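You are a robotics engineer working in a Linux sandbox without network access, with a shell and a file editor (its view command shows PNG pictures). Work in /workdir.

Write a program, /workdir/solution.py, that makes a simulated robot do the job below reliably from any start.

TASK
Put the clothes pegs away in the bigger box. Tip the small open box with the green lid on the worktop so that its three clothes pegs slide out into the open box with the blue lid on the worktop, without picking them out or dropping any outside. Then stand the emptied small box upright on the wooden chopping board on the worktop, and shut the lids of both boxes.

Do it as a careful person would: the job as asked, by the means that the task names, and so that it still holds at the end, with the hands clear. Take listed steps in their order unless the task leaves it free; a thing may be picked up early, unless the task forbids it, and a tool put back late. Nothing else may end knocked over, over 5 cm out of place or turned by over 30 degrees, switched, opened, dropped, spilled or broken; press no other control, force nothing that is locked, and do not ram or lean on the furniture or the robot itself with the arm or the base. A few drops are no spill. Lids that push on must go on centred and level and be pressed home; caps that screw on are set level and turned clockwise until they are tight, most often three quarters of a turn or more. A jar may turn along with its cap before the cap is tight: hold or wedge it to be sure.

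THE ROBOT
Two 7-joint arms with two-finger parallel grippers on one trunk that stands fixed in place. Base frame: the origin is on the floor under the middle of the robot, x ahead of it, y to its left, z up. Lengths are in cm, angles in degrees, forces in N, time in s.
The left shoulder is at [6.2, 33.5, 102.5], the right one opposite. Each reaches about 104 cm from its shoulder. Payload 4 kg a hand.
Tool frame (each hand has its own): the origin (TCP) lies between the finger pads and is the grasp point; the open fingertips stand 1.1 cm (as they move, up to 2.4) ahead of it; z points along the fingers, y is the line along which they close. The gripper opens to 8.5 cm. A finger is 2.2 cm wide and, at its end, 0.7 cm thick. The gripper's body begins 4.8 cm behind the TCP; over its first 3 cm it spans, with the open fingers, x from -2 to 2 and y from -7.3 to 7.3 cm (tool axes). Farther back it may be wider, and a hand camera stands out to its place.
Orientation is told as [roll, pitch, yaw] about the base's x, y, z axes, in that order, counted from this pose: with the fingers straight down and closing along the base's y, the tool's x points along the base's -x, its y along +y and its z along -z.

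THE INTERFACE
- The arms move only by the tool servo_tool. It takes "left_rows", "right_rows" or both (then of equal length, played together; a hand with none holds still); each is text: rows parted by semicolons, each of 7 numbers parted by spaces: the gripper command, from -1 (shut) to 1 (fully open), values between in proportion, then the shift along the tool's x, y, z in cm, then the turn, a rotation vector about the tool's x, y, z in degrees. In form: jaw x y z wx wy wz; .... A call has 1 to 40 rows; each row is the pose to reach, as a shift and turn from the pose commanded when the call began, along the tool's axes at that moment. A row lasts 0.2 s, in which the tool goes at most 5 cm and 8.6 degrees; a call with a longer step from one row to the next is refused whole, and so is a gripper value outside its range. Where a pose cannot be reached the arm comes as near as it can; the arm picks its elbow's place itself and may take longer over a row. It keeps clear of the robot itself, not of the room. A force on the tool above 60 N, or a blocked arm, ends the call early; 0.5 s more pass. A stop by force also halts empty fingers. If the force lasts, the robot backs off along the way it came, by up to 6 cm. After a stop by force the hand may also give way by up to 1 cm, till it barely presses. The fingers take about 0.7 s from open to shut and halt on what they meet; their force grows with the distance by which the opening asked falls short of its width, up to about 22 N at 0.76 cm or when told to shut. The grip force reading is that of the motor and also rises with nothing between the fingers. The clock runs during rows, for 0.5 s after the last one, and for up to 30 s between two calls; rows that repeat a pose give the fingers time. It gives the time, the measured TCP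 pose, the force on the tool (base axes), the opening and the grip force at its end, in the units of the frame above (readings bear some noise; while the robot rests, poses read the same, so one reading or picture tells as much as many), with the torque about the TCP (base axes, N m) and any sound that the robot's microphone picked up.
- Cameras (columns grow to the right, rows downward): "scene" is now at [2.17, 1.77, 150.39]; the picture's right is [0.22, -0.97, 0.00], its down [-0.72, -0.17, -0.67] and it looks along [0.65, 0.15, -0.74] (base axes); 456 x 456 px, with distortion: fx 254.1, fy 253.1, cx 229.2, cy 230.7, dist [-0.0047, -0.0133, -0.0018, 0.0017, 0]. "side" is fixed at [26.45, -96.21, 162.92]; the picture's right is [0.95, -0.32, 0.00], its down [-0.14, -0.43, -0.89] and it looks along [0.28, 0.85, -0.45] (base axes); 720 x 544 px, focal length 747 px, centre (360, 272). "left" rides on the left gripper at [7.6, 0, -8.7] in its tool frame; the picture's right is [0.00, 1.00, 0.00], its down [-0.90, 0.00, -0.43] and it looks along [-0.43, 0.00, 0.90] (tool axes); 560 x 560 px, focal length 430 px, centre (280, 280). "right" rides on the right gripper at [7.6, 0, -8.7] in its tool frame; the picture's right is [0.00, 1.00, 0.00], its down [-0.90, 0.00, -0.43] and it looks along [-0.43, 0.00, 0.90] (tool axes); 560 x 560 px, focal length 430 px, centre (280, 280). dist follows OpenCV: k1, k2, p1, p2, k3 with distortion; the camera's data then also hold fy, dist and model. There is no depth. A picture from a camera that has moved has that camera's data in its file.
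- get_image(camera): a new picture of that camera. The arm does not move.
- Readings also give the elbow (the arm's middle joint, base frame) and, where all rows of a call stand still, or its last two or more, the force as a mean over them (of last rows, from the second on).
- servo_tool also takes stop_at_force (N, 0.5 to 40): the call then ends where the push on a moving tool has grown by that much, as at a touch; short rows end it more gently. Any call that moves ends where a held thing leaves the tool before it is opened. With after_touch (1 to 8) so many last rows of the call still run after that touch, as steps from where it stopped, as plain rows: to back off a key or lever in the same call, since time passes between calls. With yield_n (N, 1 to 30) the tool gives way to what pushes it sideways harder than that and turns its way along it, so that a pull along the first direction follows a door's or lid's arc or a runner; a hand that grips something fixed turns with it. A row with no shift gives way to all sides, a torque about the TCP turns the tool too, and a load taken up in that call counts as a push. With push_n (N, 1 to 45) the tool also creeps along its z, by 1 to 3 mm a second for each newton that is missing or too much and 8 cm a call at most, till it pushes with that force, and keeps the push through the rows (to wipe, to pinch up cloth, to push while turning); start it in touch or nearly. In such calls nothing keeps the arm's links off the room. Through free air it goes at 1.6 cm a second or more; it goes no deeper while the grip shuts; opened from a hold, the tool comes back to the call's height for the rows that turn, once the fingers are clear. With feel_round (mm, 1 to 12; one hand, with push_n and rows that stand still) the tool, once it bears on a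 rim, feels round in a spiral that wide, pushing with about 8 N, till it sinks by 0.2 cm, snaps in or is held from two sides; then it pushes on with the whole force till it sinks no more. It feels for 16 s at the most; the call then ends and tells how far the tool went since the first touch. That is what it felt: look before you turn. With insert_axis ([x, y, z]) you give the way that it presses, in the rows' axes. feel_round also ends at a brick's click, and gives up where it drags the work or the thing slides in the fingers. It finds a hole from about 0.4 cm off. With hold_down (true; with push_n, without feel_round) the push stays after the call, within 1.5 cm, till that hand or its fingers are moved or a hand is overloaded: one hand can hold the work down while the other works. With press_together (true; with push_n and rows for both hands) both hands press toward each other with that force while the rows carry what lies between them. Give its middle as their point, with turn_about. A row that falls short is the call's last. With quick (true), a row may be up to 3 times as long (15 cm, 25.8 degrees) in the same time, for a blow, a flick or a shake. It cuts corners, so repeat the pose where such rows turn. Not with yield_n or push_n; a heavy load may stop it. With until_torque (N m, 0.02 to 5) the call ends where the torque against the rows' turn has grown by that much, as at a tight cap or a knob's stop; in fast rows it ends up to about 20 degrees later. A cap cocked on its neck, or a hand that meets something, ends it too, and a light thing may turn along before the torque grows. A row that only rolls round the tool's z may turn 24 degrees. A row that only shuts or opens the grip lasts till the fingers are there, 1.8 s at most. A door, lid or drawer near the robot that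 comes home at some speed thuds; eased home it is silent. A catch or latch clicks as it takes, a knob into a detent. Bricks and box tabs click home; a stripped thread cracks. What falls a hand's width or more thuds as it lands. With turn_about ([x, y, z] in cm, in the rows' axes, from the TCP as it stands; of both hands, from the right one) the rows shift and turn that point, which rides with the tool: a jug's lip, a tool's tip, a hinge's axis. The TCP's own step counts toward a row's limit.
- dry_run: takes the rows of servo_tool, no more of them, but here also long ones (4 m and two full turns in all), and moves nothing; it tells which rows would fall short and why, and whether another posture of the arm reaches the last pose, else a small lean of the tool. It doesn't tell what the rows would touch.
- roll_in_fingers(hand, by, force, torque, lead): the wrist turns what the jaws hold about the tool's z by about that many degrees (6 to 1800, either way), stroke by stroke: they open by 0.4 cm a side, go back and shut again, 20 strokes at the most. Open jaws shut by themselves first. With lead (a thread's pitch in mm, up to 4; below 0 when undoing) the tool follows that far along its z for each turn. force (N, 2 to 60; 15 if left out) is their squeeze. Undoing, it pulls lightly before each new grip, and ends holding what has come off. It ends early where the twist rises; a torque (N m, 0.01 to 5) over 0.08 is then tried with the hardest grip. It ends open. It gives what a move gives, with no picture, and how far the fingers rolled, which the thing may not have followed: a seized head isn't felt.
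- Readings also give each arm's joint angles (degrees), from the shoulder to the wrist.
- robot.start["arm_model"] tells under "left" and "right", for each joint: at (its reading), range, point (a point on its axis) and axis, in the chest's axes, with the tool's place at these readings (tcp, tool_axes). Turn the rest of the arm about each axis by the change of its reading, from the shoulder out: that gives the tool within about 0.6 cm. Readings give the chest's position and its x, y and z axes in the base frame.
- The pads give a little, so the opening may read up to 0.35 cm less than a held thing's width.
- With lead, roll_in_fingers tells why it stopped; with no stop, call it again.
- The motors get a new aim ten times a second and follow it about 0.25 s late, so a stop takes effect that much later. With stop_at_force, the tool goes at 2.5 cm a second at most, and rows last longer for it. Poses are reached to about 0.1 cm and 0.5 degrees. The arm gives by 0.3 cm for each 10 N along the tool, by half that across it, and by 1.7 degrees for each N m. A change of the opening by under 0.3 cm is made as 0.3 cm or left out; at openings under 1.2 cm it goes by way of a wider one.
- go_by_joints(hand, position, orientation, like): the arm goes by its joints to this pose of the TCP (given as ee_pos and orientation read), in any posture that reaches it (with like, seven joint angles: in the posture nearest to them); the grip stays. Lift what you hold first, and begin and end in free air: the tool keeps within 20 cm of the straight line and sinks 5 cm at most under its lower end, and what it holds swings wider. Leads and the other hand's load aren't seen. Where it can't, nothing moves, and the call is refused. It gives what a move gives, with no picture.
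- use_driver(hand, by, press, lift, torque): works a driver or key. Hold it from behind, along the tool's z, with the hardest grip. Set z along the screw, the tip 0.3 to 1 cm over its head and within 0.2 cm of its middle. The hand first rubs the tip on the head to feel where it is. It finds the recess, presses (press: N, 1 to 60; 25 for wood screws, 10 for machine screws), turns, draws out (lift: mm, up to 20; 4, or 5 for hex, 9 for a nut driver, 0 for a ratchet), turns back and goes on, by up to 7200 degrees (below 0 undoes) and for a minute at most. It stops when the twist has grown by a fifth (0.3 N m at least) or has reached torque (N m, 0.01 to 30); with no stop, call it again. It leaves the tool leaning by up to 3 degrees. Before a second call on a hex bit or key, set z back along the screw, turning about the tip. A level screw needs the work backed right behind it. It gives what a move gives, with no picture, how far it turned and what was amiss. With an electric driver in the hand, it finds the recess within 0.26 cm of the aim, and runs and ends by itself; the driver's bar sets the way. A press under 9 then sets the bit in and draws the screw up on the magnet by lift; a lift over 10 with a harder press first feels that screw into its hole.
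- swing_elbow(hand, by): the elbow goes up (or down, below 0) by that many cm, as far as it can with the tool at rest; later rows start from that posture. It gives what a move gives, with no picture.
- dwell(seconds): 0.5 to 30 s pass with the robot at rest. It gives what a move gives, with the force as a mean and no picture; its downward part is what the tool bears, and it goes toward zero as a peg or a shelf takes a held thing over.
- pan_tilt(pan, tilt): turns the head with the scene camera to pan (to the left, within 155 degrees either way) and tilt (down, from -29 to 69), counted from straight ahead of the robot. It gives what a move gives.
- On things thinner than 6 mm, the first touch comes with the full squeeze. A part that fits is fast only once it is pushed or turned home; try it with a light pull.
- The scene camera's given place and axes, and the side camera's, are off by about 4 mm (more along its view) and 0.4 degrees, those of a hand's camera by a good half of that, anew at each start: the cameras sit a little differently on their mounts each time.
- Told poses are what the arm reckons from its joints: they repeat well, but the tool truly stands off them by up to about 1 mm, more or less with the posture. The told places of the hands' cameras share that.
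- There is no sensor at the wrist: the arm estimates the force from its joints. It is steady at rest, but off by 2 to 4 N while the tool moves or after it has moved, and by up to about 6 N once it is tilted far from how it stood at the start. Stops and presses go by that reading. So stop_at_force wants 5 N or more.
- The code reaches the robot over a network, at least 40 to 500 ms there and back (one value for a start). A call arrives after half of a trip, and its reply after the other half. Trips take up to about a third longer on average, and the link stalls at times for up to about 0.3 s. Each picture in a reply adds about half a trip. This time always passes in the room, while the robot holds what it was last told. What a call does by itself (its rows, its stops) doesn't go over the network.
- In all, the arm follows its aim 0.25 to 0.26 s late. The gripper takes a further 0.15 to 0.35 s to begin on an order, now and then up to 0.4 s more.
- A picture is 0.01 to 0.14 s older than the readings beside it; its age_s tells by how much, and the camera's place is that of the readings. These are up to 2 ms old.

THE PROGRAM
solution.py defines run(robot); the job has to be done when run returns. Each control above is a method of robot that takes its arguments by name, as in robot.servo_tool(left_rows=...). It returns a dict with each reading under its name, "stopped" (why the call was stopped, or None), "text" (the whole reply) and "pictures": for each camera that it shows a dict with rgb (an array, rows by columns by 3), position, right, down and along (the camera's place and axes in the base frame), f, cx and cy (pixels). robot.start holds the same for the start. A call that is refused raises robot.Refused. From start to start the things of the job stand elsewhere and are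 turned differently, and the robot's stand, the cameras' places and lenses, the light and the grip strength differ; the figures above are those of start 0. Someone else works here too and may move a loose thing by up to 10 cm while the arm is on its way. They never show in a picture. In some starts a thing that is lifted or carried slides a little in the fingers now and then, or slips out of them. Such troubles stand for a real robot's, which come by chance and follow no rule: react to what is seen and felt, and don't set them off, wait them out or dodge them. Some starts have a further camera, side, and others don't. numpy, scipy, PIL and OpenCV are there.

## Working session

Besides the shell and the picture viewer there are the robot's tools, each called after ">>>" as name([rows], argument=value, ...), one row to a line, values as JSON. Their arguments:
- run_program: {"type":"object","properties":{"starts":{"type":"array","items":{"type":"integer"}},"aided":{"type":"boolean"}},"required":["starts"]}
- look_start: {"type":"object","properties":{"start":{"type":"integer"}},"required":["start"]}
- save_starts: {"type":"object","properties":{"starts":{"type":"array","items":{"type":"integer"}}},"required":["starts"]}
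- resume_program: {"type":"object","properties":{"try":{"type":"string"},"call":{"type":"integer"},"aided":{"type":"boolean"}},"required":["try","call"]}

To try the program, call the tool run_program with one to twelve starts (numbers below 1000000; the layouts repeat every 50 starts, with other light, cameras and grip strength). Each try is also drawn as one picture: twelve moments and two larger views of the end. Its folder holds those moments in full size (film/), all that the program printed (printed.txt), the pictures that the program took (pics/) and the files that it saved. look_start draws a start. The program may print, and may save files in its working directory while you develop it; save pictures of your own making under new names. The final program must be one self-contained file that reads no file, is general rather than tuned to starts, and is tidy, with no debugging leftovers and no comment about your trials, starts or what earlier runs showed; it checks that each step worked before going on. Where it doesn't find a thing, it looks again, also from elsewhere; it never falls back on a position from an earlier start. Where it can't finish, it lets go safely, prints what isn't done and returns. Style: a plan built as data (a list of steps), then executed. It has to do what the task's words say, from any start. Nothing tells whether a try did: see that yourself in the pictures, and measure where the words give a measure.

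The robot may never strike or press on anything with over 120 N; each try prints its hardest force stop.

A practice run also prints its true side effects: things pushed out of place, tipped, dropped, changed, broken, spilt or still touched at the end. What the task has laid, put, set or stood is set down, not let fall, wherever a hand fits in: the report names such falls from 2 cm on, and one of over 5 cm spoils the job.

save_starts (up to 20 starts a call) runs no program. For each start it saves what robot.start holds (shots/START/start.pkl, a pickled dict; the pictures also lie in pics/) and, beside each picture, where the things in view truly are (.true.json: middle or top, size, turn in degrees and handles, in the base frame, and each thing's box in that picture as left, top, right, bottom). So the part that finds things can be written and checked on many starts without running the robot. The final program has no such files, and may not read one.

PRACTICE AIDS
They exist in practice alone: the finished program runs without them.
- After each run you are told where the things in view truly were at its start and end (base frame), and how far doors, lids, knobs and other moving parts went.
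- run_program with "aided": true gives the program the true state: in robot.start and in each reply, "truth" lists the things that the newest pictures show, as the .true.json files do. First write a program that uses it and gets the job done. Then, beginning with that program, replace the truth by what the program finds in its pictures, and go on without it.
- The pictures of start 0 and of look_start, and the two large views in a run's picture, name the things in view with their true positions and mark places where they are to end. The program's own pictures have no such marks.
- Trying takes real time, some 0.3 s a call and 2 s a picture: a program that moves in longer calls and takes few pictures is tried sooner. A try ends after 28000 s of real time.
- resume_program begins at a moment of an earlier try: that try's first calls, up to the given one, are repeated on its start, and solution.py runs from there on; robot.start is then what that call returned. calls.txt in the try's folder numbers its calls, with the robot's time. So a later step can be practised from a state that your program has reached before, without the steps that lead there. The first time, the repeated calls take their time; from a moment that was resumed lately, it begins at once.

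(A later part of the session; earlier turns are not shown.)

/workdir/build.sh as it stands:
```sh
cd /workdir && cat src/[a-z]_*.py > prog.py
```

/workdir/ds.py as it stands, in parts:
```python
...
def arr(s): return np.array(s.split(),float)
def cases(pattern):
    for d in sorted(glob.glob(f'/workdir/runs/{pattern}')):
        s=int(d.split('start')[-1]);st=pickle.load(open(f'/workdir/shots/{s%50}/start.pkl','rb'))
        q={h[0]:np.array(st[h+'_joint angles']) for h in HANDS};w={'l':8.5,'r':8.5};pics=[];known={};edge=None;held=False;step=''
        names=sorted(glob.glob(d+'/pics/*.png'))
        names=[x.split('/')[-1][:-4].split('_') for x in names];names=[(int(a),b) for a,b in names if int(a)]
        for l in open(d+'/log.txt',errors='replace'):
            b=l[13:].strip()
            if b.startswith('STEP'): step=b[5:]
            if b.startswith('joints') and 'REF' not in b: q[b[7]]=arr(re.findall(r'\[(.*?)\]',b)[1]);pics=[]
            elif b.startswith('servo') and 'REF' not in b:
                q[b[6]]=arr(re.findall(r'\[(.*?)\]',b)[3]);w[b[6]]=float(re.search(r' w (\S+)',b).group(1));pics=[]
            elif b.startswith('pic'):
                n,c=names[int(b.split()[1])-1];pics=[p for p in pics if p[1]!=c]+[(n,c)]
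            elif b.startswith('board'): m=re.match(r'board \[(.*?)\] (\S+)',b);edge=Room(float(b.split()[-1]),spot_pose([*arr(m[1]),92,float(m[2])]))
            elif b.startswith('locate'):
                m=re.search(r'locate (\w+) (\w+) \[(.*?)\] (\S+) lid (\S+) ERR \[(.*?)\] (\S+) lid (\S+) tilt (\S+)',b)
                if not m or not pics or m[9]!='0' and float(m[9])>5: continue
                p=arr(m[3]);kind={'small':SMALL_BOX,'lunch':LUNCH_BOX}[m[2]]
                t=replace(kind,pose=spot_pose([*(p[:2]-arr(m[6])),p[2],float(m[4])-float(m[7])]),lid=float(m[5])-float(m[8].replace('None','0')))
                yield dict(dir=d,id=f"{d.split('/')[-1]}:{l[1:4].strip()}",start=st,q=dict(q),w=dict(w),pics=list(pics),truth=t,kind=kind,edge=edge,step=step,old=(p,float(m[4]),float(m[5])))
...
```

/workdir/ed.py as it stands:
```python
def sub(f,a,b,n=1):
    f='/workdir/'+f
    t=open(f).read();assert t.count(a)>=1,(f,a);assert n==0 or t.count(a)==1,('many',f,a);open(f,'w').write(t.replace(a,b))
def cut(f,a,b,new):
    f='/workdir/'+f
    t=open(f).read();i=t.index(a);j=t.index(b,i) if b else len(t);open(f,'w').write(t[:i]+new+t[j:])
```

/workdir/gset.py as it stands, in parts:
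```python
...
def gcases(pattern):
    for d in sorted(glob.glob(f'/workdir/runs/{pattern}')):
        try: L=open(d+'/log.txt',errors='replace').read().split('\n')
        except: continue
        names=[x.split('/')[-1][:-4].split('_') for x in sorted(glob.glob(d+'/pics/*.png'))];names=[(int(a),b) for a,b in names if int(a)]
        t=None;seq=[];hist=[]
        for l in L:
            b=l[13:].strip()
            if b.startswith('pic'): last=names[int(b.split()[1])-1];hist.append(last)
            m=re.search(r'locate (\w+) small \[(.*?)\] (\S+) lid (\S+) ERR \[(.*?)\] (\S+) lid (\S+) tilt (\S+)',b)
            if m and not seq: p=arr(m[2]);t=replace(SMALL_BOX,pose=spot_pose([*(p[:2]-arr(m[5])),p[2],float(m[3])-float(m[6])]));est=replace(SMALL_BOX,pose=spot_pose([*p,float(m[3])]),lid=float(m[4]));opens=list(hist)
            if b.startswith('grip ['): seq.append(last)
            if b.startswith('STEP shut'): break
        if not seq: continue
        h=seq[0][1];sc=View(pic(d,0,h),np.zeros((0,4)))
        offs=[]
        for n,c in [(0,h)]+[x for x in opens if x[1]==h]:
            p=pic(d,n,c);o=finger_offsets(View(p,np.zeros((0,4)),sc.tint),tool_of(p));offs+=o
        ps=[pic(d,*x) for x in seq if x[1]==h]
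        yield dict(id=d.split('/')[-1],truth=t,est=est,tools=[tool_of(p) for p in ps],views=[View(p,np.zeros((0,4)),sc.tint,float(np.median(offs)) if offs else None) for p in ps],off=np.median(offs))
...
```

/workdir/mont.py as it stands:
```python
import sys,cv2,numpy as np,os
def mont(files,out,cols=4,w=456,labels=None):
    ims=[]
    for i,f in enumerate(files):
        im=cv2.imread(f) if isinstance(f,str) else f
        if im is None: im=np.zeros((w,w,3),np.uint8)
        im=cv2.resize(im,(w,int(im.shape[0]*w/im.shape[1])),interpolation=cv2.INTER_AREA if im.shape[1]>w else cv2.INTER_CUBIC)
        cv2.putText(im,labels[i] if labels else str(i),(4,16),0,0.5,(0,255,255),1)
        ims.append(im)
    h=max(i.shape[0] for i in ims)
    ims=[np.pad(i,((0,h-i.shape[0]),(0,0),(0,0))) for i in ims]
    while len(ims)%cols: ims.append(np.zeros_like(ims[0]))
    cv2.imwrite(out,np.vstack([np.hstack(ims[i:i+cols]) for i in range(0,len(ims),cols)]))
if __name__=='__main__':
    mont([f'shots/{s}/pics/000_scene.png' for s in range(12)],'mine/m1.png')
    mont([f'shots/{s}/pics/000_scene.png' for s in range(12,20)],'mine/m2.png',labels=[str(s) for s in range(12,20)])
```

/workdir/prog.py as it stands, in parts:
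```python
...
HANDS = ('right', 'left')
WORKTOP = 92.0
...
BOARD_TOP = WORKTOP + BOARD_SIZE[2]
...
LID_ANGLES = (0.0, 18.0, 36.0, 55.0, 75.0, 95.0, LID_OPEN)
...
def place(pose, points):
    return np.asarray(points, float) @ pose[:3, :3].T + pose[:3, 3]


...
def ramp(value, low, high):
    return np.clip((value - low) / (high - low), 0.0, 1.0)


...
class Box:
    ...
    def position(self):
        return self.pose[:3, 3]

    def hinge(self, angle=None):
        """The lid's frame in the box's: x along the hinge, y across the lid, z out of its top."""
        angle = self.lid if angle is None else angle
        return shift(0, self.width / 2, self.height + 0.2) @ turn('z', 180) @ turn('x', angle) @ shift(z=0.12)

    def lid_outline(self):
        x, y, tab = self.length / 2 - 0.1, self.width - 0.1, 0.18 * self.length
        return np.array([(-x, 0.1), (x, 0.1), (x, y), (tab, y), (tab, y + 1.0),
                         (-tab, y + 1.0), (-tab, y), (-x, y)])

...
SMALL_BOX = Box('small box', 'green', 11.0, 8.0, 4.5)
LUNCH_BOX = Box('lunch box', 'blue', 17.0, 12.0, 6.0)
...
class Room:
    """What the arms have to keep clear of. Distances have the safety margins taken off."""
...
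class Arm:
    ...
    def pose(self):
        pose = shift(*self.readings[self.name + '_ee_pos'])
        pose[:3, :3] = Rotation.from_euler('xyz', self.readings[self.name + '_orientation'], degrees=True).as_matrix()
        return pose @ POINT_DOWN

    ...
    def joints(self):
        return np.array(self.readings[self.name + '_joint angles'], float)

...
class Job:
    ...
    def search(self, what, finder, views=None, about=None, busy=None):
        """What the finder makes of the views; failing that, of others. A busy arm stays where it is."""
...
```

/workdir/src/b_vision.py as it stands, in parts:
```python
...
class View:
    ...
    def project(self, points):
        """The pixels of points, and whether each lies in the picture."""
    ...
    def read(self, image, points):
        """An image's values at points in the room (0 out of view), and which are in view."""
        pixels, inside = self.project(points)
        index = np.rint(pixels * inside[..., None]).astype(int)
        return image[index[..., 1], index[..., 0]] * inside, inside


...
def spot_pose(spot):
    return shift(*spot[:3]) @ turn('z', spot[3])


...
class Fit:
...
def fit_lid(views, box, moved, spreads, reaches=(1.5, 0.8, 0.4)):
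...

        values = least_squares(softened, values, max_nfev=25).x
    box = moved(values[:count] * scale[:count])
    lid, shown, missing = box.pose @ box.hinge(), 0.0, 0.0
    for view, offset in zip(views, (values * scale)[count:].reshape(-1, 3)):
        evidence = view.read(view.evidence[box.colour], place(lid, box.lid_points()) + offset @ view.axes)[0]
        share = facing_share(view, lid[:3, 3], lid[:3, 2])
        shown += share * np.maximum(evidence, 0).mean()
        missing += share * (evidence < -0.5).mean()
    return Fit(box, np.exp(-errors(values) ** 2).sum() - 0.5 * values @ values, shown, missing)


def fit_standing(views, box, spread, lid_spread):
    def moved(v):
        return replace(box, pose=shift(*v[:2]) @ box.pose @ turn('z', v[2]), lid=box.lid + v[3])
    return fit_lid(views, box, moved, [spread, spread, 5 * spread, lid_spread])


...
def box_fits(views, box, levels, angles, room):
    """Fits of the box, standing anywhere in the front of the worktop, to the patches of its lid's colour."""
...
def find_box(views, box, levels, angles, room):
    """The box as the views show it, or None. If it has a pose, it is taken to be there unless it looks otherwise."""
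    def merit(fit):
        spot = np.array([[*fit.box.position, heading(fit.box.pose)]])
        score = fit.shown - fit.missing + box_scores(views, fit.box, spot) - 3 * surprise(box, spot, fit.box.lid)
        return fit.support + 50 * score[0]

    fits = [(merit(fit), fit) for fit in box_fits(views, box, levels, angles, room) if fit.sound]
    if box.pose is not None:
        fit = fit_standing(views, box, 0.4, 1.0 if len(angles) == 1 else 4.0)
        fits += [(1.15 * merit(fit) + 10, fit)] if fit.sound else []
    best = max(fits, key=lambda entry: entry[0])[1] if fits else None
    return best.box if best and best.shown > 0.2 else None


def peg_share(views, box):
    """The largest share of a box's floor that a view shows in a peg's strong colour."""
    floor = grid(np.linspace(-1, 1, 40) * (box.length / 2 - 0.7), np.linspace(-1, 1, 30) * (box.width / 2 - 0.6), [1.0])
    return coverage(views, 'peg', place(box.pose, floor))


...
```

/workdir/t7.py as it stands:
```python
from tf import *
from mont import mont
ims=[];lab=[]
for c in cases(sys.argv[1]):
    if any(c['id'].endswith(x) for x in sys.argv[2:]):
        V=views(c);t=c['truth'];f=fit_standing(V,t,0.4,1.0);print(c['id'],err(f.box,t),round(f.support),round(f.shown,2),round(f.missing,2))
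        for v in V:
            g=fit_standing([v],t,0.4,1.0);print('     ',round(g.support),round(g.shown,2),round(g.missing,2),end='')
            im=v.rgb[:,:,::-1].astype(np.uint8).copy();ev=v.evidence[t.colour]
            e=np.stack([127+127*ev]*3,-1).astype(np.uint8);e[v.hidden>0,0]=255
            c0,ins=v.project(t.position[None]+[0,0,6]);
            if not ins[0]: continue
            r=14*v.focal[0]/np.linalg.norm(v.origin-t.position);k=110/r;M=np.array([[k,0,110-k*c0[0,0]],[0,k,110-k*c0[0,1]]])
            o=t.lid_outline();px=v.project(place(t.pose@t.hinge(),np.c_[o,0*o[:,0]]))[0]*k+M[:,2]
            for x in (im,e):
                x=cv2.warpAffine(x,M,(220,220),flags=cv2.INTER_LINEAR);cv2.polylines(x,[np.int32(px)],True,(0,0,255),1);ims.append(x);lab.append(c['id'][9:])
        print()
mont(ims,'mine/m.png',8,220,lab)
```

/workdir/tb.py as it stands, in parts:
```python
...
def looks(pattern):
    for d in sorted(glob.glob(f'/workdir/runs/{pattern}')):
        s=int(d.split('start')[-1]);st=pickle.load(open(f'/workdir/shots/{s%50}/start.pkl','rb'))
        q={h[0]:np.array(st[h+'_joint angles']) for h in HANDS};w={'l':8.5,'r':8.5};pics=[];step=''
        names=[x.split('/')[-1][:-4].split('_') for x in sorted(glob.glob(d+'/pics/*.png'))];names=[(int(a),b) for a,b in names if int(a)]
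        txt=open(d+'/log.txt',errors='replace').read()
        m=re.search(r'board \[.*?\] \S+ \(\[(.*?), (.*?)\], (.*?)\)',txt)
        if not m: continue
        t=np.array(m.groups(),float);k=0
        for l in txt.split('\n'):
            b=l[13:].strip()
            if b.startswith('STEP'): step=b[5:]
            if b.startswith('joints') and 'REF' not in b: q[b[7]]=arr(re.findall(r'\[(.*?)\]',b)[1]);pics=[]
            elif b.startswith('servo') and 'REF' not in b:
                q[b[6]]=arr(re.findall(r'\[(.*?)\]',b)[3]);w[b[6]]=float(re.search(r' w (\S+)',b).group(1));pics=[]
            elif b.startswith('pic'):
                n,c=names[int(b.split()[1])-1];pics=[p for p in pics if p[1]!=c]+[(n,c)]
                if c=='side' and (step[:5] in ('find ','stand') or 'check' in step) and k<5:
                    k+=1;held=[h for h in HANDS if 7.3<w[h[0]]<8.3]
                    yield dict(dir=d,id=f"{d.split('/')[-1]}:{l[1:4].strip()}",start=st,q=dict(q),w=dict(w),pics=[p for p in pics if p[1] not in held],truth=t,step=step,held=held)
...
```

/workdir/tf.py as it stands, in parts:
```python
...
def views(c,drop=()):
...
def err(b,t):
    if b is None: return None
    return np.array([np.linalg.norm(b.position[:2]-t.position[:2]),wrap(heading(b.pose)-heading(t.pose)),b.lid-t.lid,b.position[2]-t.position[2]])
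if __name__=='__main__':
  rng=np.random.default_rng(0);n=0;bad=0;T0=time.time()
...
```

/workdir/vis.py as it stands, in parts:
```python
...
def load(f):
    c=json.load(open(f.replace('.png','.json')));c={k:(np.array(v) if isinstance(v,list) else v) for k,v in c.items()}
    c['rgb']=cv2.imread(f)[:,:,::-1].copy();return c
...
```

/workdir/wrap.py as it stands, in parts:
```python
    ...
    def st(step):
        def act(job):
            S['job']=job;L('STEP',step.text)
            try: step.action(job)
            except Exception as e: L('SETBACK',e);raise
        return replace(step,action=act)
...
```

View /workdir/mine/m.png

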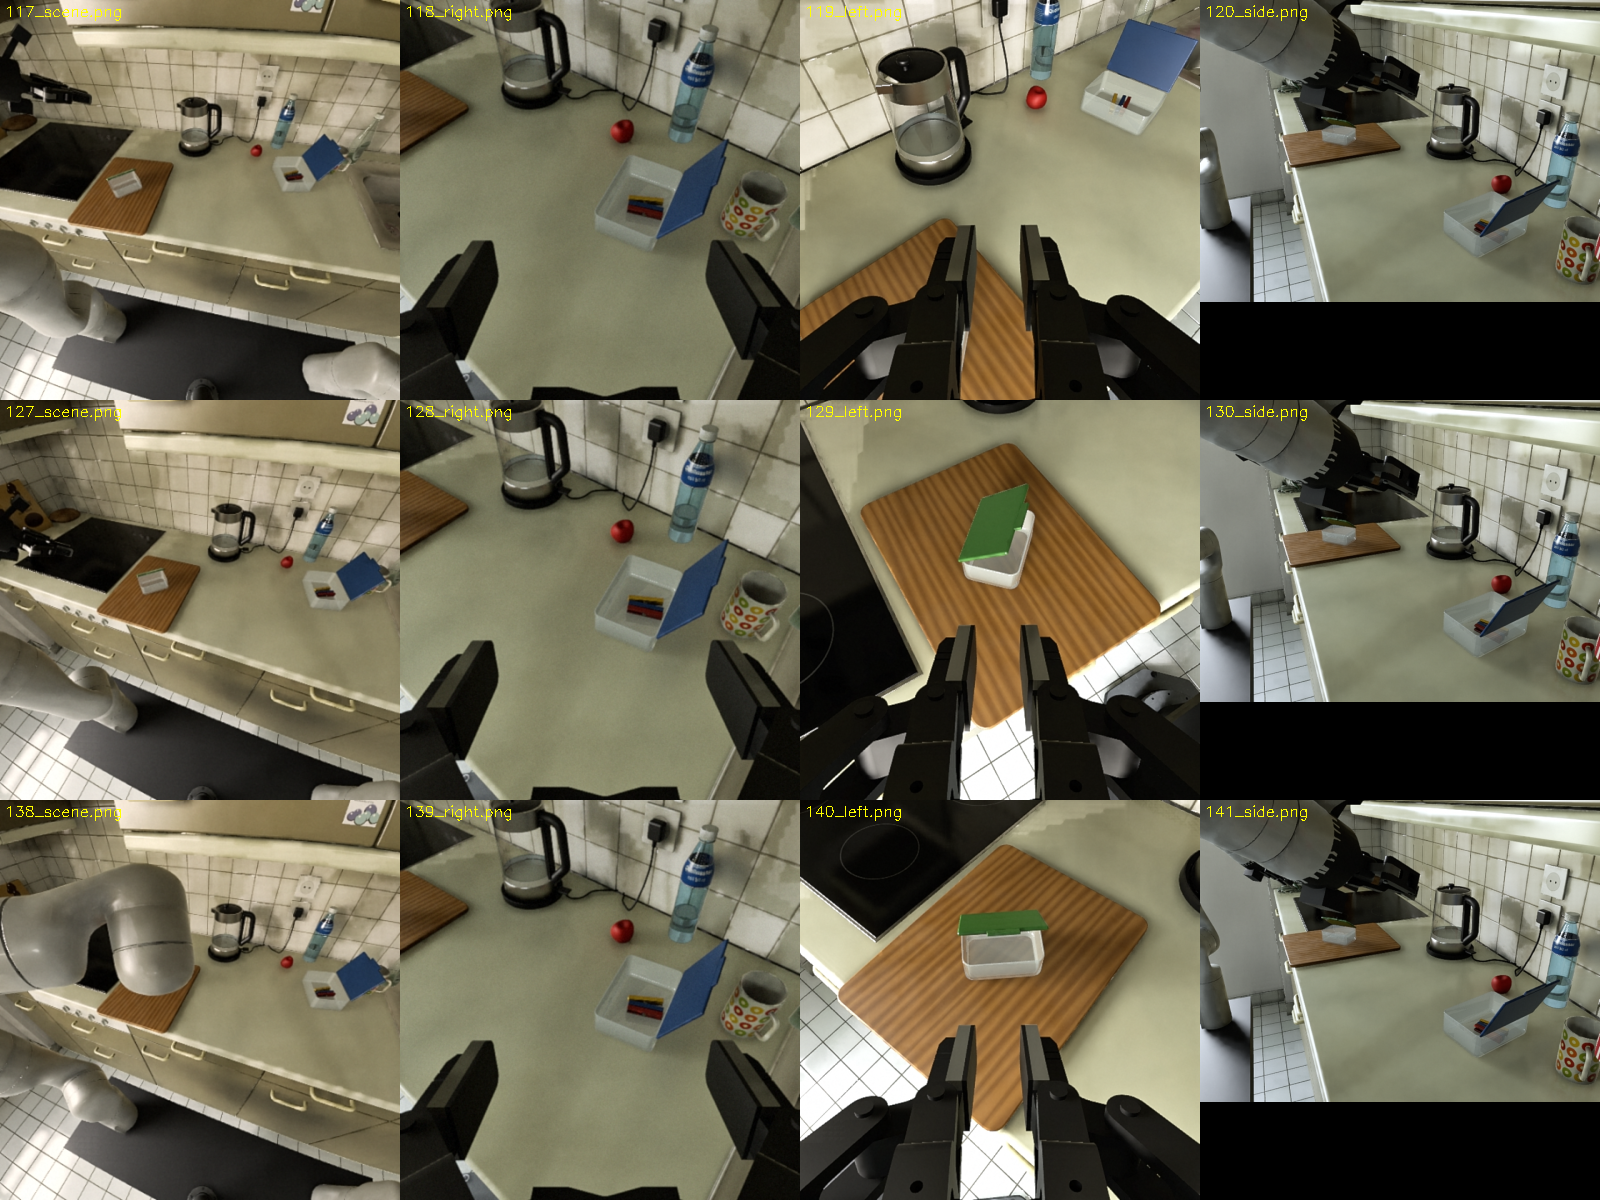

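```bash
cd /workdir; cat > t10.py <<'E'
"""t10.py RUNDIR call x y z yaw lid kind : the look that ends at this call"""
from tf import *
from mont import mont
def case_at(d,call):
    s=int(d.split('start')[-1]);st=pickle.load(open(f'/workdir/shots/{s%50}/start.pkl','rb'))
    q={h[0]:np.array(st[h+'_joint angles']) for h in HANDS};w={'l':8.5,'r':8.5};pics=[]
    names=sorted(glob.glob(d+'/pics/*.png'))
    names=[x.split('/')[-1][:-4].split('_') for x in names];names=[(int(a),b) for a,b in names if int(a)]
    for l in open(d+'/log.txt',errors='replace'):
        if int(l[1:4])>call: break
        b=l[13:].strip()
        if b.startswith('joints') and 'REF' not in b: q[b[7]]=arr(re.findall(r'\[(.*?)\]',b)[1]);pics=[]
        elif b.startswith('servo') and 'REF' not in b:
            q[b[6]]=arr(re.findall(r'\[(.*?)\]',b)[3]);w[b[6]]=float(re.search(r' w (\S+)',b).group(1));pics=[]
        elif b.startswith('pic'):
            n,c=names[int(b.split()[1])-1];pics=[p for p in pics if p[1]!=c]+[(n,c)]
        elif b.startswith('board'): m=re.match(r'board \[(.*?)\] (\S+)',b);edge=Room(float(b.split()[-1]),spot_pose([*arr(m[1]),92,float(m[2])]))
    return dict(dir=d,start=st,q=q,w=w,pics=pics,edge=edge)
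if __name__=='__main__':
  ims=[];lab=[]
  for call in map(int,sys.argv[2].split(',')):
    c=case_at('/workdir/runs/'+sys.argv[1],call);x,y,z,yaw,lid=map(float,sys.argv[3:8])
    t=replace({'s':SMALL_BOX,'l':LUNCH_BOX}[sys.argv[8]],pose=spot_pose([x,y,z,yaw]),lid=lid)
    V=views(c);f=fit_standing(V,t,0.4,4.0);print(call,err(f.box,t),round(f.support),round(f.shown,2),round(f.missing,2),'found',err(find_box(V,t,(WORKTOP,BOARD_TOP),LID_ANGLES,c['edge']),t))
    for v in V:
        g=fit_standing([v],t,0.4,1.0);print('     ',round(g.support),round(g.shown,2),round(g.missing,2),np.round(v.tint,2).tolist(),end='')
        im=v.rgb[:,:,::-1].astype(np.uint8).copy();ev=v.evidence[t.colour]
        e=np.stack([127+127*ev]*3,-1).astype(np.uint8);e[v.hidden>0,0]=255
        c0,ins=v.project(t.position[None]+[0,0,6]);
        if not ins[0]: continue
        r=14*v.focal[0]/np.linalg.norm(v.origin-t.position);k=110/r;M=np.array([[k,0,110-k*c0[0,0]],[0,k,110-k*c0[0,1]]])
        o=t.lid_outline();px=v.project(place(t.pose@t.hinge(),np.c_[o,0*o[:,0]]))[0]*k+M[:,2]
        for x in (im,e):
            x=cv2.warpAffine(x,M,(220,220),flags=cv2.INTER_LINEAR);cv2.polylines(x,[np.int32(px)],True,(0,0,255),1);ims.append(x);lab.append(str(call))
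    print()
  mont(ims,'mine/m.png',6,220,lab)
E
python3 t10.py 023_start2002 99,109,119,172 51.2 42.6 93.3 -45 35 s
```

```text
99 [0.  0.3 1.  0. ] 7 0.04 0.24 found None
      0 0.0 0.08 [0.05000000074505806, -0.27000001072883606]      0 0.0 0.0 [-0.0, -0.23999999463558197]      0 0.0 0.0 [0.009999999776482582, -0.23000000417232513]      4 0.05 0.14 [-0.019999999552965164, -0.20000000298023224]
109 [ 0.2 -0.   0.6  0. ] 79 0.6 0.23 found None
      0 0.0 0.09 [0.05000000074505806, -0.27000001072883606]      0 0.0 0.0 [-0.0, -0.23999999463558197]      74 0.55 0.0 [0.009999999776482582, -0.23000000417232513]      5 0.06 0.14 [-0.019999999552965164, -0.20000000298023224]
119 [ 0.3 -0.1 -0.8  0. ] 82 0.35 0.14 found None
      0 0.0 0.0 [0.05000000074505806, -0.27000001072883606]      0 0.0 0.0 [-0.0, -0.23999999463558197]      78 0.32 0.0 [0.009999999776482582, -0.23000000417232513]      5 0.06 0.15 [-0.019999999552965164, -0.20000000298023224]
172 [ 0.3 -0.3 -0.5  0. ] 52 0.67 0.21 found None
      0 0.0 0.09 [0.05000000074505806, -0.27000001072883606]      0 0.0 0.0 [-0.0, -0.23999999463558197]      50 0.64 0.0 [0.009999999776482582, -0.23000000417232513]      6 0.04 0.16 [-0.019999999552965164, -0.20000000298023224]
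```

View /workdir/mine/m.png

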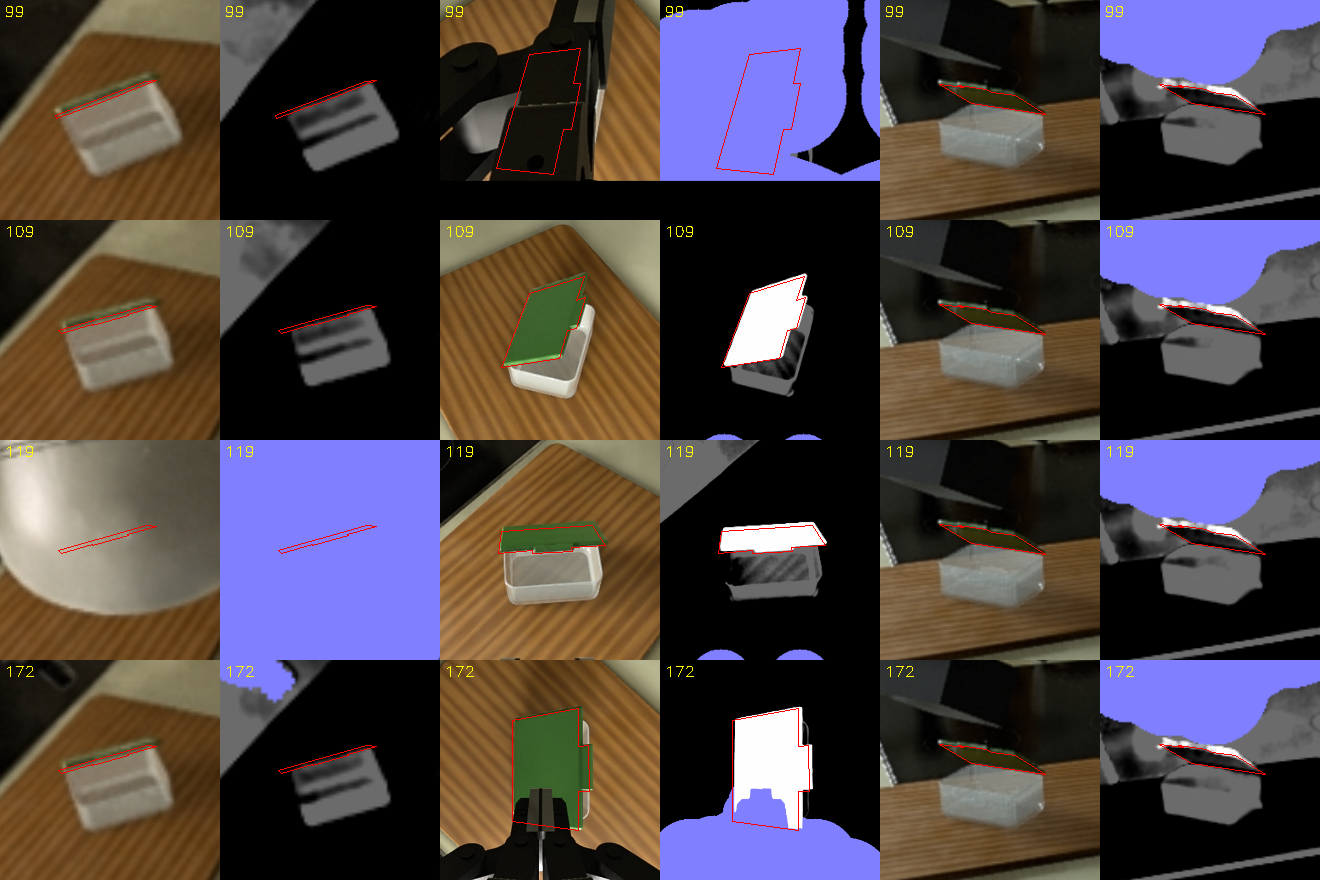

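```bash
cd /workdir; (time python3 tf.py '02[23]_*' > /tmp/tf_base.txt 2>&1) 2>&1 | grep real; cat /tmp/tf_base.txt
```

```text
Still running in the background as job /tmp/bash_jobs.1000/d6b3beedfd41 (pid 6203).
```

```bash
cd /workdir; cat /tmp/tf_base.txt
```

```text
022_start22:33 blue lid 115 near [ 0.7 -0.4  0.1  0. ] far- [ 1.6 -0.9  0.1  0. ]
022_start22:73 green lid 115 near- None far- None
022_start22:102 green lid 0 near [ 1.1 -0.   1.   0. ]
022_start24:147 blue lid 115 far- [ 2.   0.3 -7.6  0. ]
022_start29:85 green lid 115 near- None far- None
022_start30:79 green lid 30 far- [ 1.   8.1 -1.   0. ]
022_start31:85 green lid 115 near [ 0.7 -0.5  0.9  0. ] near- [ 0.7 -0.5  0.9  0. ]
022_start31:95 green lid 35 near- None far- None
022_start32:38 blue lid 115 near [0.7 0.1 0.7 0. ]
022_start32:95 green lid 36 near None far None near- None far- None
022_start32:132 blue lid 115 near- [ 0.8  0.6 -4.   0. ]
022_start33:96 green lid 115 far [ 1.6 -0.2  1.5  0. ] near- None far- None
022_start34:10 blue lid 115 near- None far- None
022_start34:37 blue lid 115 near- None far- None
022_start34:86 green lid 115 near- None far- None
022_start34:119 blue lid 115 near- None far- None
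022_start34:125 blue lid 115 far- None
023_start1065:11 blue lid 115 far- [ 0.6 -6.2  6.5  0. ]
023_start1065:34 blue lid 115 far- [2.9 0.3 1.1 0. ]
023_start2002:198 green lid 0 far- [ 1.5 -0.4 -0.6  0. ]
023_start2002:229 green lid 0 far- [ 1.5 -0.6 -0.8  0. ]
023_start37:82 green lid 34 near None far None
023_start39:34 blue lid 115 near- None far- None
023_start39:119 blue lid 115 near- None far- None
023_start56:86 green lid 115 near- None far- None
956 43 991.5777859687805
```

```bash
cd /workdir; python3 - <<'E'
from ed import *
sub('src/b_vision.py',"        missing += share * (evidence < -0.5).mean()","        missing += share * ramp(share, 0.15, 0.5) * (evidence < -0.5).mean()")
E
sh build.sh; python3 t7.py '02[23]_*' start32:95 start37:82 start22:73 start31:95 start34:10 start34:37 start39:34 start56:86 start34:119
```

```text
022_start22:73 [ 0.4 -1.3  1.   0. ] 131 0.72 0.0
      0 0.0 0.0      64 0.07 0.0      14 0.04 0.0      46 0.59 0.0
022_start31:95 [ 0.6 -2.3  1.3  0. ] 64 0.67 0.0
      0 0.0 0.0      0 0.0 0.0      49 0.07 0.0      73 0.59 0.0
022_start32:95 [0.4 0.1 0.8 0. ] 48 0.17 0.0
      0 0.12 0.0      0 0.0 0.0      48 0.07 0.0      0 0.0 0.0
022_start34:10 [ 0.1  0.5 -0.1  0. ] 148 0.46 0.0
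      12 0.03 0.0      59 0.06 0.0      41 0.09 0.0      125 0.36 0.0
022_start34:10 [ 0.1  0.3 -0.5  0. ] 209 2.6 0.0
      69 0.39 0.0      59 0.95 0.0      69 0.27 0.0      52 1.02 0.0
022_start34:37 [ 0.1  0.4 -0.1  0. ] 164 0.44 0.0
      4 0.05 0.0      55 0.06 0.0      27 0.07 0.0      126 0.36 0.0
022_start34:119 [ 0.1  0.2 -0.2  0. ] 160 0.49 0.0
      42 0.07 0.0      32 0.05 0.0      37 0.07 0.0      125 0.36 0.0
023_start37:82 [ 0.1 -0.6  0.4  0. ] 32 0.78 0.02
      51 0.36 0.0      0 0.0 0.0      2 0.38 0.0      0 0.01 0.01
023_start39:34 [0.1 0.  0.2 0. ] 150 0.53 0.0
      11 0.09 0.0      24 0.05 0.0      0 0.0 0.0      100 0.41 0.0
023_start56:86 [ 0.4  1.2 -1.2  0. ] 125 0.67 0.0
      0 0.0 0.0      46 0.06 0.0      17 0.05 0.02      65 0.53 0.0
```

View /workdir/mine/m.png

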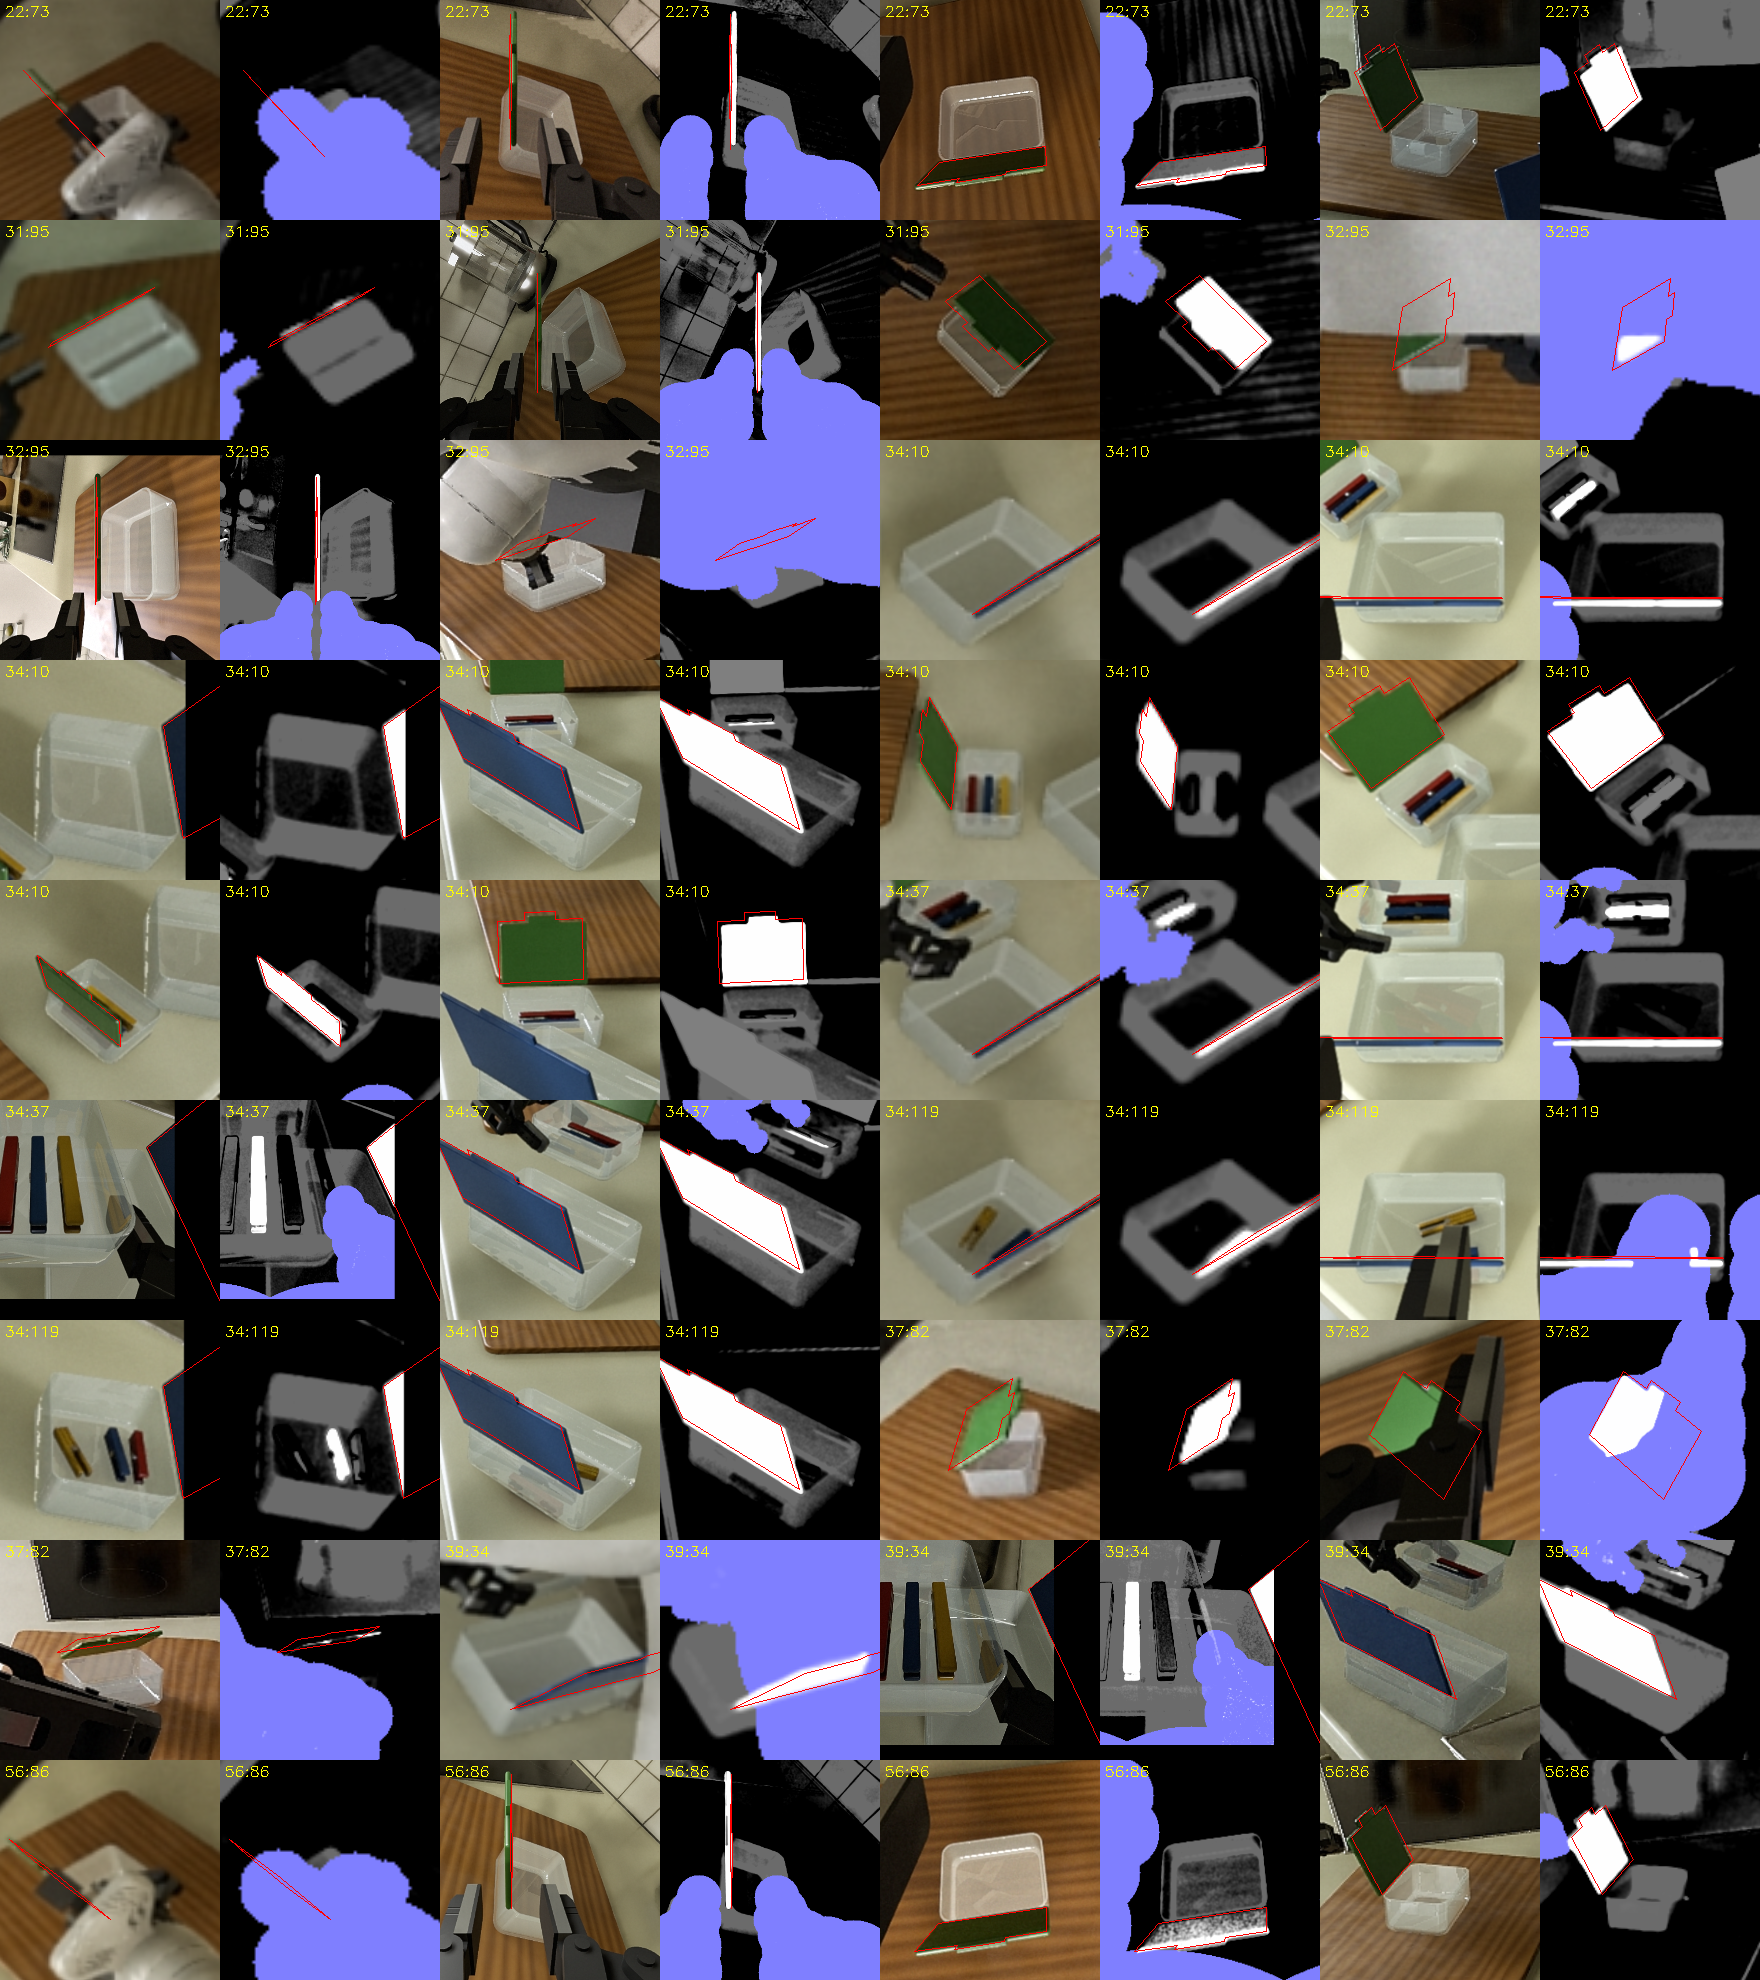

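```bash
cd /workdir; python3 - <<'E'
from ed import *
cut('src/b_vision.py',"    fits = [(merit(fit), fit) for fit in box_fits","def peg_share",'''    fits = [(merit(fit), fit.shown > 0.2, fit.box) for fit in box_fits(views, box, levels, angles, room) if fit.sound]
    if box.pose is not None:
        # A lid that is only seen edge on does not tell where a box is, but it does tell that it has stayed.
        fit = fit_standing(views, box, 0.4, 1.0 if len(angles) == 1 else 4.0)
        fits += [(1.15 * merit(fit) + 10, fit.shown > 0.2 or fit.support > 40, fit.box)] if fit.sound else []
    _, sure, best = max(fits, key=lambda entry: entry[0], default=(0, False, None))
    return best if sure else None


''')
E
sh build.sh; python3 tf.py '02[23]_*' start32:95 start37:82 start22:73 start31:95 start34:10 start34:37 start39:34 start56:86 start34:119 start29:85 start33:96 start34:86 start39:119; python3 t10.py 023_start2002 99,109,119,172 51.2 42.6 93.3 -45 35 s | grep found; for r in 01[0-9] 02[0-9]; do python3 summ.py $r 2>/dev/null| grep -oE "^[0-9]+_start[0-9]+|\[[0-9]+\]grip\[[^]]*\]\[[^]]*\]|MOVED" | tr '\n' ' '; echo; done
```

```text
022_start22:73 green lid 115 far- None
022_start29:85 green lid 115 near [1.3 0.  0.2 0. ] near- [ 1.  -0.5  0.3  0. ] far- None
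022_start31:95 green lid 35 far- None
022_start32:95 green lid 36 far None far- None
022_start33:96 green lid 115 far [ 1.6 -0.2  1.5  0. ] far- None
022_start34:10 blue lid 115 near- None far- None
022_start34:37 blue lid 115 far- None
022_start34:86 green lid 115 far- None
022_start34:119 blue lid 115 far- None
023_start37:82 green lid 34 near [ 0.8 -0.6  0.7  0. ]
023_start39:34 blue lid 115 near- None far- None
023_start39:119 blue lid 115 far- None
023_start56:86 green lid 115 far- None
56 19 65.92773365974426
99 [0.  0.3 1.  0. ] 7 0.04 0.05 found None
109 [ 0.2 -0.   0.6  0. ] 79 0.6 0.04 found [ 0.2 -0.   0.6  0. ]
119 [ 0.3 -0.1 -0.8  0. ] 82 0.35 0.03 found [ 0.3 -0.1 -0.8  0. ]
172 [ 0.3 -0.3 -0.5  0. ] 52 0.67 0.03 found [ 0.3 -0.3 -0.5  0. ]

022_start22 
```

```bash
cd /workdir; ls runs | tr '\n' ' '; python3 - <<'E'
import glob,re,numpy as np
for d in sorted(glob.glob('runs/0[12]*')):
    try: t=open(d+'/log.txt',errors='replace').read()
    except: continue
    g=[(np.array(a.split(),float),np.array(b.split(),float)) for a,b in re.findall(r'grip \[(.*?)\] \[(.*?)\]',t)]
    if len(g)>1:
        P=np.array([x[0] for x in g]);R=np.array([x[1] for x in g])
        dp=np.linalg.norm(np.diff(P,axis=0),axis=1).max();dr=np.linalg.norm(np.diff(R,axis=0),axis=1).max()
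        if dp>0.3 or dr>1.5: print(d,len(g),round(dp,2),round(dr,1))
    for l in t.split('\n'):
        if 'left the' in l or 'slip' in l: print(d,l[:200])
E
grep -l -i "slip" runs/*/printed.txt runs/*/calls.txt | head
```

```text
003_start1 004_start9 005_start9 006_start9 007_start0 008_start6 009_start1 010_start1 011_start0 011_start13 011_start23 011_start6 012_start0 013_start1 013_start2 013_start3 013_start4 013_start5 013_start9 014_start1 014_start3 014_start5 014_start6 014_start7 014_start8 015_start10 015_start11 015_start12 015_start13 015_start14 015_start15 015_start16 015_start17 016_start10 016_start12 016_start15 016_start17 016_start18 016_start19 016_start20 016_start53 017_start18 018_start21 018_start22 018_start23 018_start24 018_start25 018_start26 018_start27 018_start28 019_start24 020_start24 021_start24 022_start22 022_start24 022_start29 022_start30 022_start31 022_start32 022_start33 022_start34 023_start1065 023_start2002 023_start35 023_start36 023_start37 023_start38 023_start39 023_start56 runs/013_start2 6 0.32 0.9
runs/014_start7 6 0.45 0.9
runs/016_start19 6 1.24 3.0
runs/018_start26 6 0.32 0.4
runs/018_start27 6 0.45 0.6
runs/018_start28 6 0.41 0.4
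runs/022_start33 6 0.41 0.2
runs/023_start1065 6 0.3 0.9
runs/023_start35 6 0.4 0.9
runs/023_start37 6 0.41 0.3
```

```bash
cd /workdir; for d in 016_start19 018_start27 022_start33 023_start37 023_start35; do echo $d; grep -a "grip \[" runs/$d/log.txt | cut -c1-90; done
```

```text
016_start19
[ 53  109.6]   grip [-0.1  0.  -0.6] [-0.2  0.4 -0. ] [ 0.1  0.1 -0.2] pegs [[50.6, 7.7, 9
[ 54  109.6]   grip [-0.1  0.  -0.6] [-0.   0.6 -0. ] [ 0.2  0.1 -0.2] pegs [[50.6, 7.7, 9
[ 59  117.8]   grip [-0.2  0.  -0.7] [ 0.   0.9 -0. ] [ 0.3 -0.1 -0.2] pegs [[50.3, -20.6,
[ 63  136.5]   grip [-0.2  0.  -0.6] [ 0.3  1.  -0. ] [ 0.2  0.  -0.1] pegs [[54.7, -9.7, 
[ 67  136.5]   grip [-0.2  0.  -0.7] [ 0.3  1.1 -0. ] [ 0.3 -0.1 -0.2] pegs [[54.7, -9.7, 
[ 72  147.6]   grip [-0.5  0.  -1.9] [1.5 3.8 0. ] [ 0.8  1.1 -0.6] pegs [[54.7, -9.7, 93.
018_start27
[ 31   68.3]   grip [-0.1 -0.  -0.6] [0.4 1.  0. ] [ 0.3  0.  -0.2] pegs [[47.0, 1.8, 92.9
[ 32   68.3]   grip [-0.1 -0.  -0.7] [0.6 0.8 0. ] [ 0.3  0.  -0.2] pegs [[47.0, 1.8, 92.9
[ 41   81.0]   grip [ 0.1 -0.  -0.3] [0.5 0.8 0. ] [-0.1 -0.  -0. ] pegs [[62.9, -27.5, 11
[ 50  106.0]   grip [-0.  -0.  -0.7] [0.6 0.6 0. ] [ 0.3 -0.1 -0.3] pegs [[54.4, -38.6, 93
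[ 54  106.0]   grip [-0.  -0.  -0.8] [0.6 0.6 0. ] [ 0.4 -0.1 -0.3] pegs [[54.4, -38.6, 93
[ 64  125.8]   grip [-0.1 -0.  -0.7] [ 0.7  0.  -0. ] [ 0.2  0.3 -0.2] pegs [[54.4, -38.6,
022_start33
[ 29   55.4]   grip [-0.2  0.   0.1] [-0.1 -0.5  0. ] [-0.2 -0.   0.3] pegs [[57.0, -3.0, 
[ 30   55.4]   grip [-0.3  0.   0.1] [-0.1 -0.5  0. ] [-0.2 -0.   0.3] pegs [[57.0, -3.0, 
[ 40   67.0]   grip [-0.2 -0.  -0.2] [ 0.  -0.6  0. ] [ 0.  -0.   0.2] pegs [[61.5, -24.3,
[ 54   93.0]   grip [-0.2 -0.  -0.2] [ 0.  -0.4  0. ] [ 0.  -0.   0.2] pegs [[50.0, -28.8,
[ 59   93.0]   grip [-0.2 -0.  -0.3] [ 0.  -0.4  0. ] [-0.  -0.1  0.2] pegs [[50.0, -28.8,
[ 71  109.9]   grip [-0.3  0.   0.1] [-0.1 -0.3  0. ] [-0.1 -0.1  0.2] pegs [[50.0, -28.8,
023_start37
[ 28   56.2]   grip [-0.2  0.   0.2] [-0.1 -1.1  0. ] [-0.7 -0.1  0.5] pegs [[57.0, 7.0, 9
[ 29   56.2]   grip [-0.2  0.   0.2] [-0.1 -1.1  0. ] [-0.7 -0.1  0.5] pegs [[57.0, 7.0, 9
[ 35   61.0]   grip [-0.2  0.   0.3] [-0.2 -0.8 -0. ] [-0.5  0.5  0.4] pegs [[65.6, -8.0, 
[ 39   79.8]   grip [-0.3  0.   0.2] [-0.3 -0.6 -0. ] [-0.5  0.4  0.4] pegs [[59.7, -18.7,
[ 44   79.8]   grip [-0.3  0.   0.1] [-0.2 -0.7 -0. ] [-0.4  0.4  0.4] pegs [[59.7, -18.7,
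[ 50   88.4]   grip [-0.2 -0.  -0.3] [-0.1 -0.8 -0. ] [-0.2 -0.1  0.3] pegs [[59.7, -18.7,
023_start35
[ 29   69.7]   grip [0. 0. 0.] [-0.1 -0.1  0. ] [0.  0.  0.1] pegs [[47.0, 7.0, 92.9], [47
[ 30   69.7]   grip [-0.  0.  0.] [-0.3  0.1 -0. ] [0.  0.  0.1] pegs [[47.0, 7.0, 92.9], 
[ 41   84.4]   grip [-0.  -0.  -0.4] [-0.3  0.1 -0. ] [ 0.3 -0.3 -0.2] pegs [[63.7, -6.8, 
[ 50  107.1]   grip [-0.1 -0.  -0.4] [-0.3  0.2 -0. ] [ 0.2 -0.3 -0.1] pegs [[53.2, -15.7,
[ 55  107.1]   grip [-0.1 -0.  -0.4] [-0.3  0.3 -0. ] [ 0.2 -0.3 -0.1] pegs [[53.2, -15.7,
[ 66  123.9]   grip [-0.2 -0.  -0.2] [-0.8  1.  -0. ] [ 0.1  0.3 -0. ] pegs [[53.2, -15.7,
```

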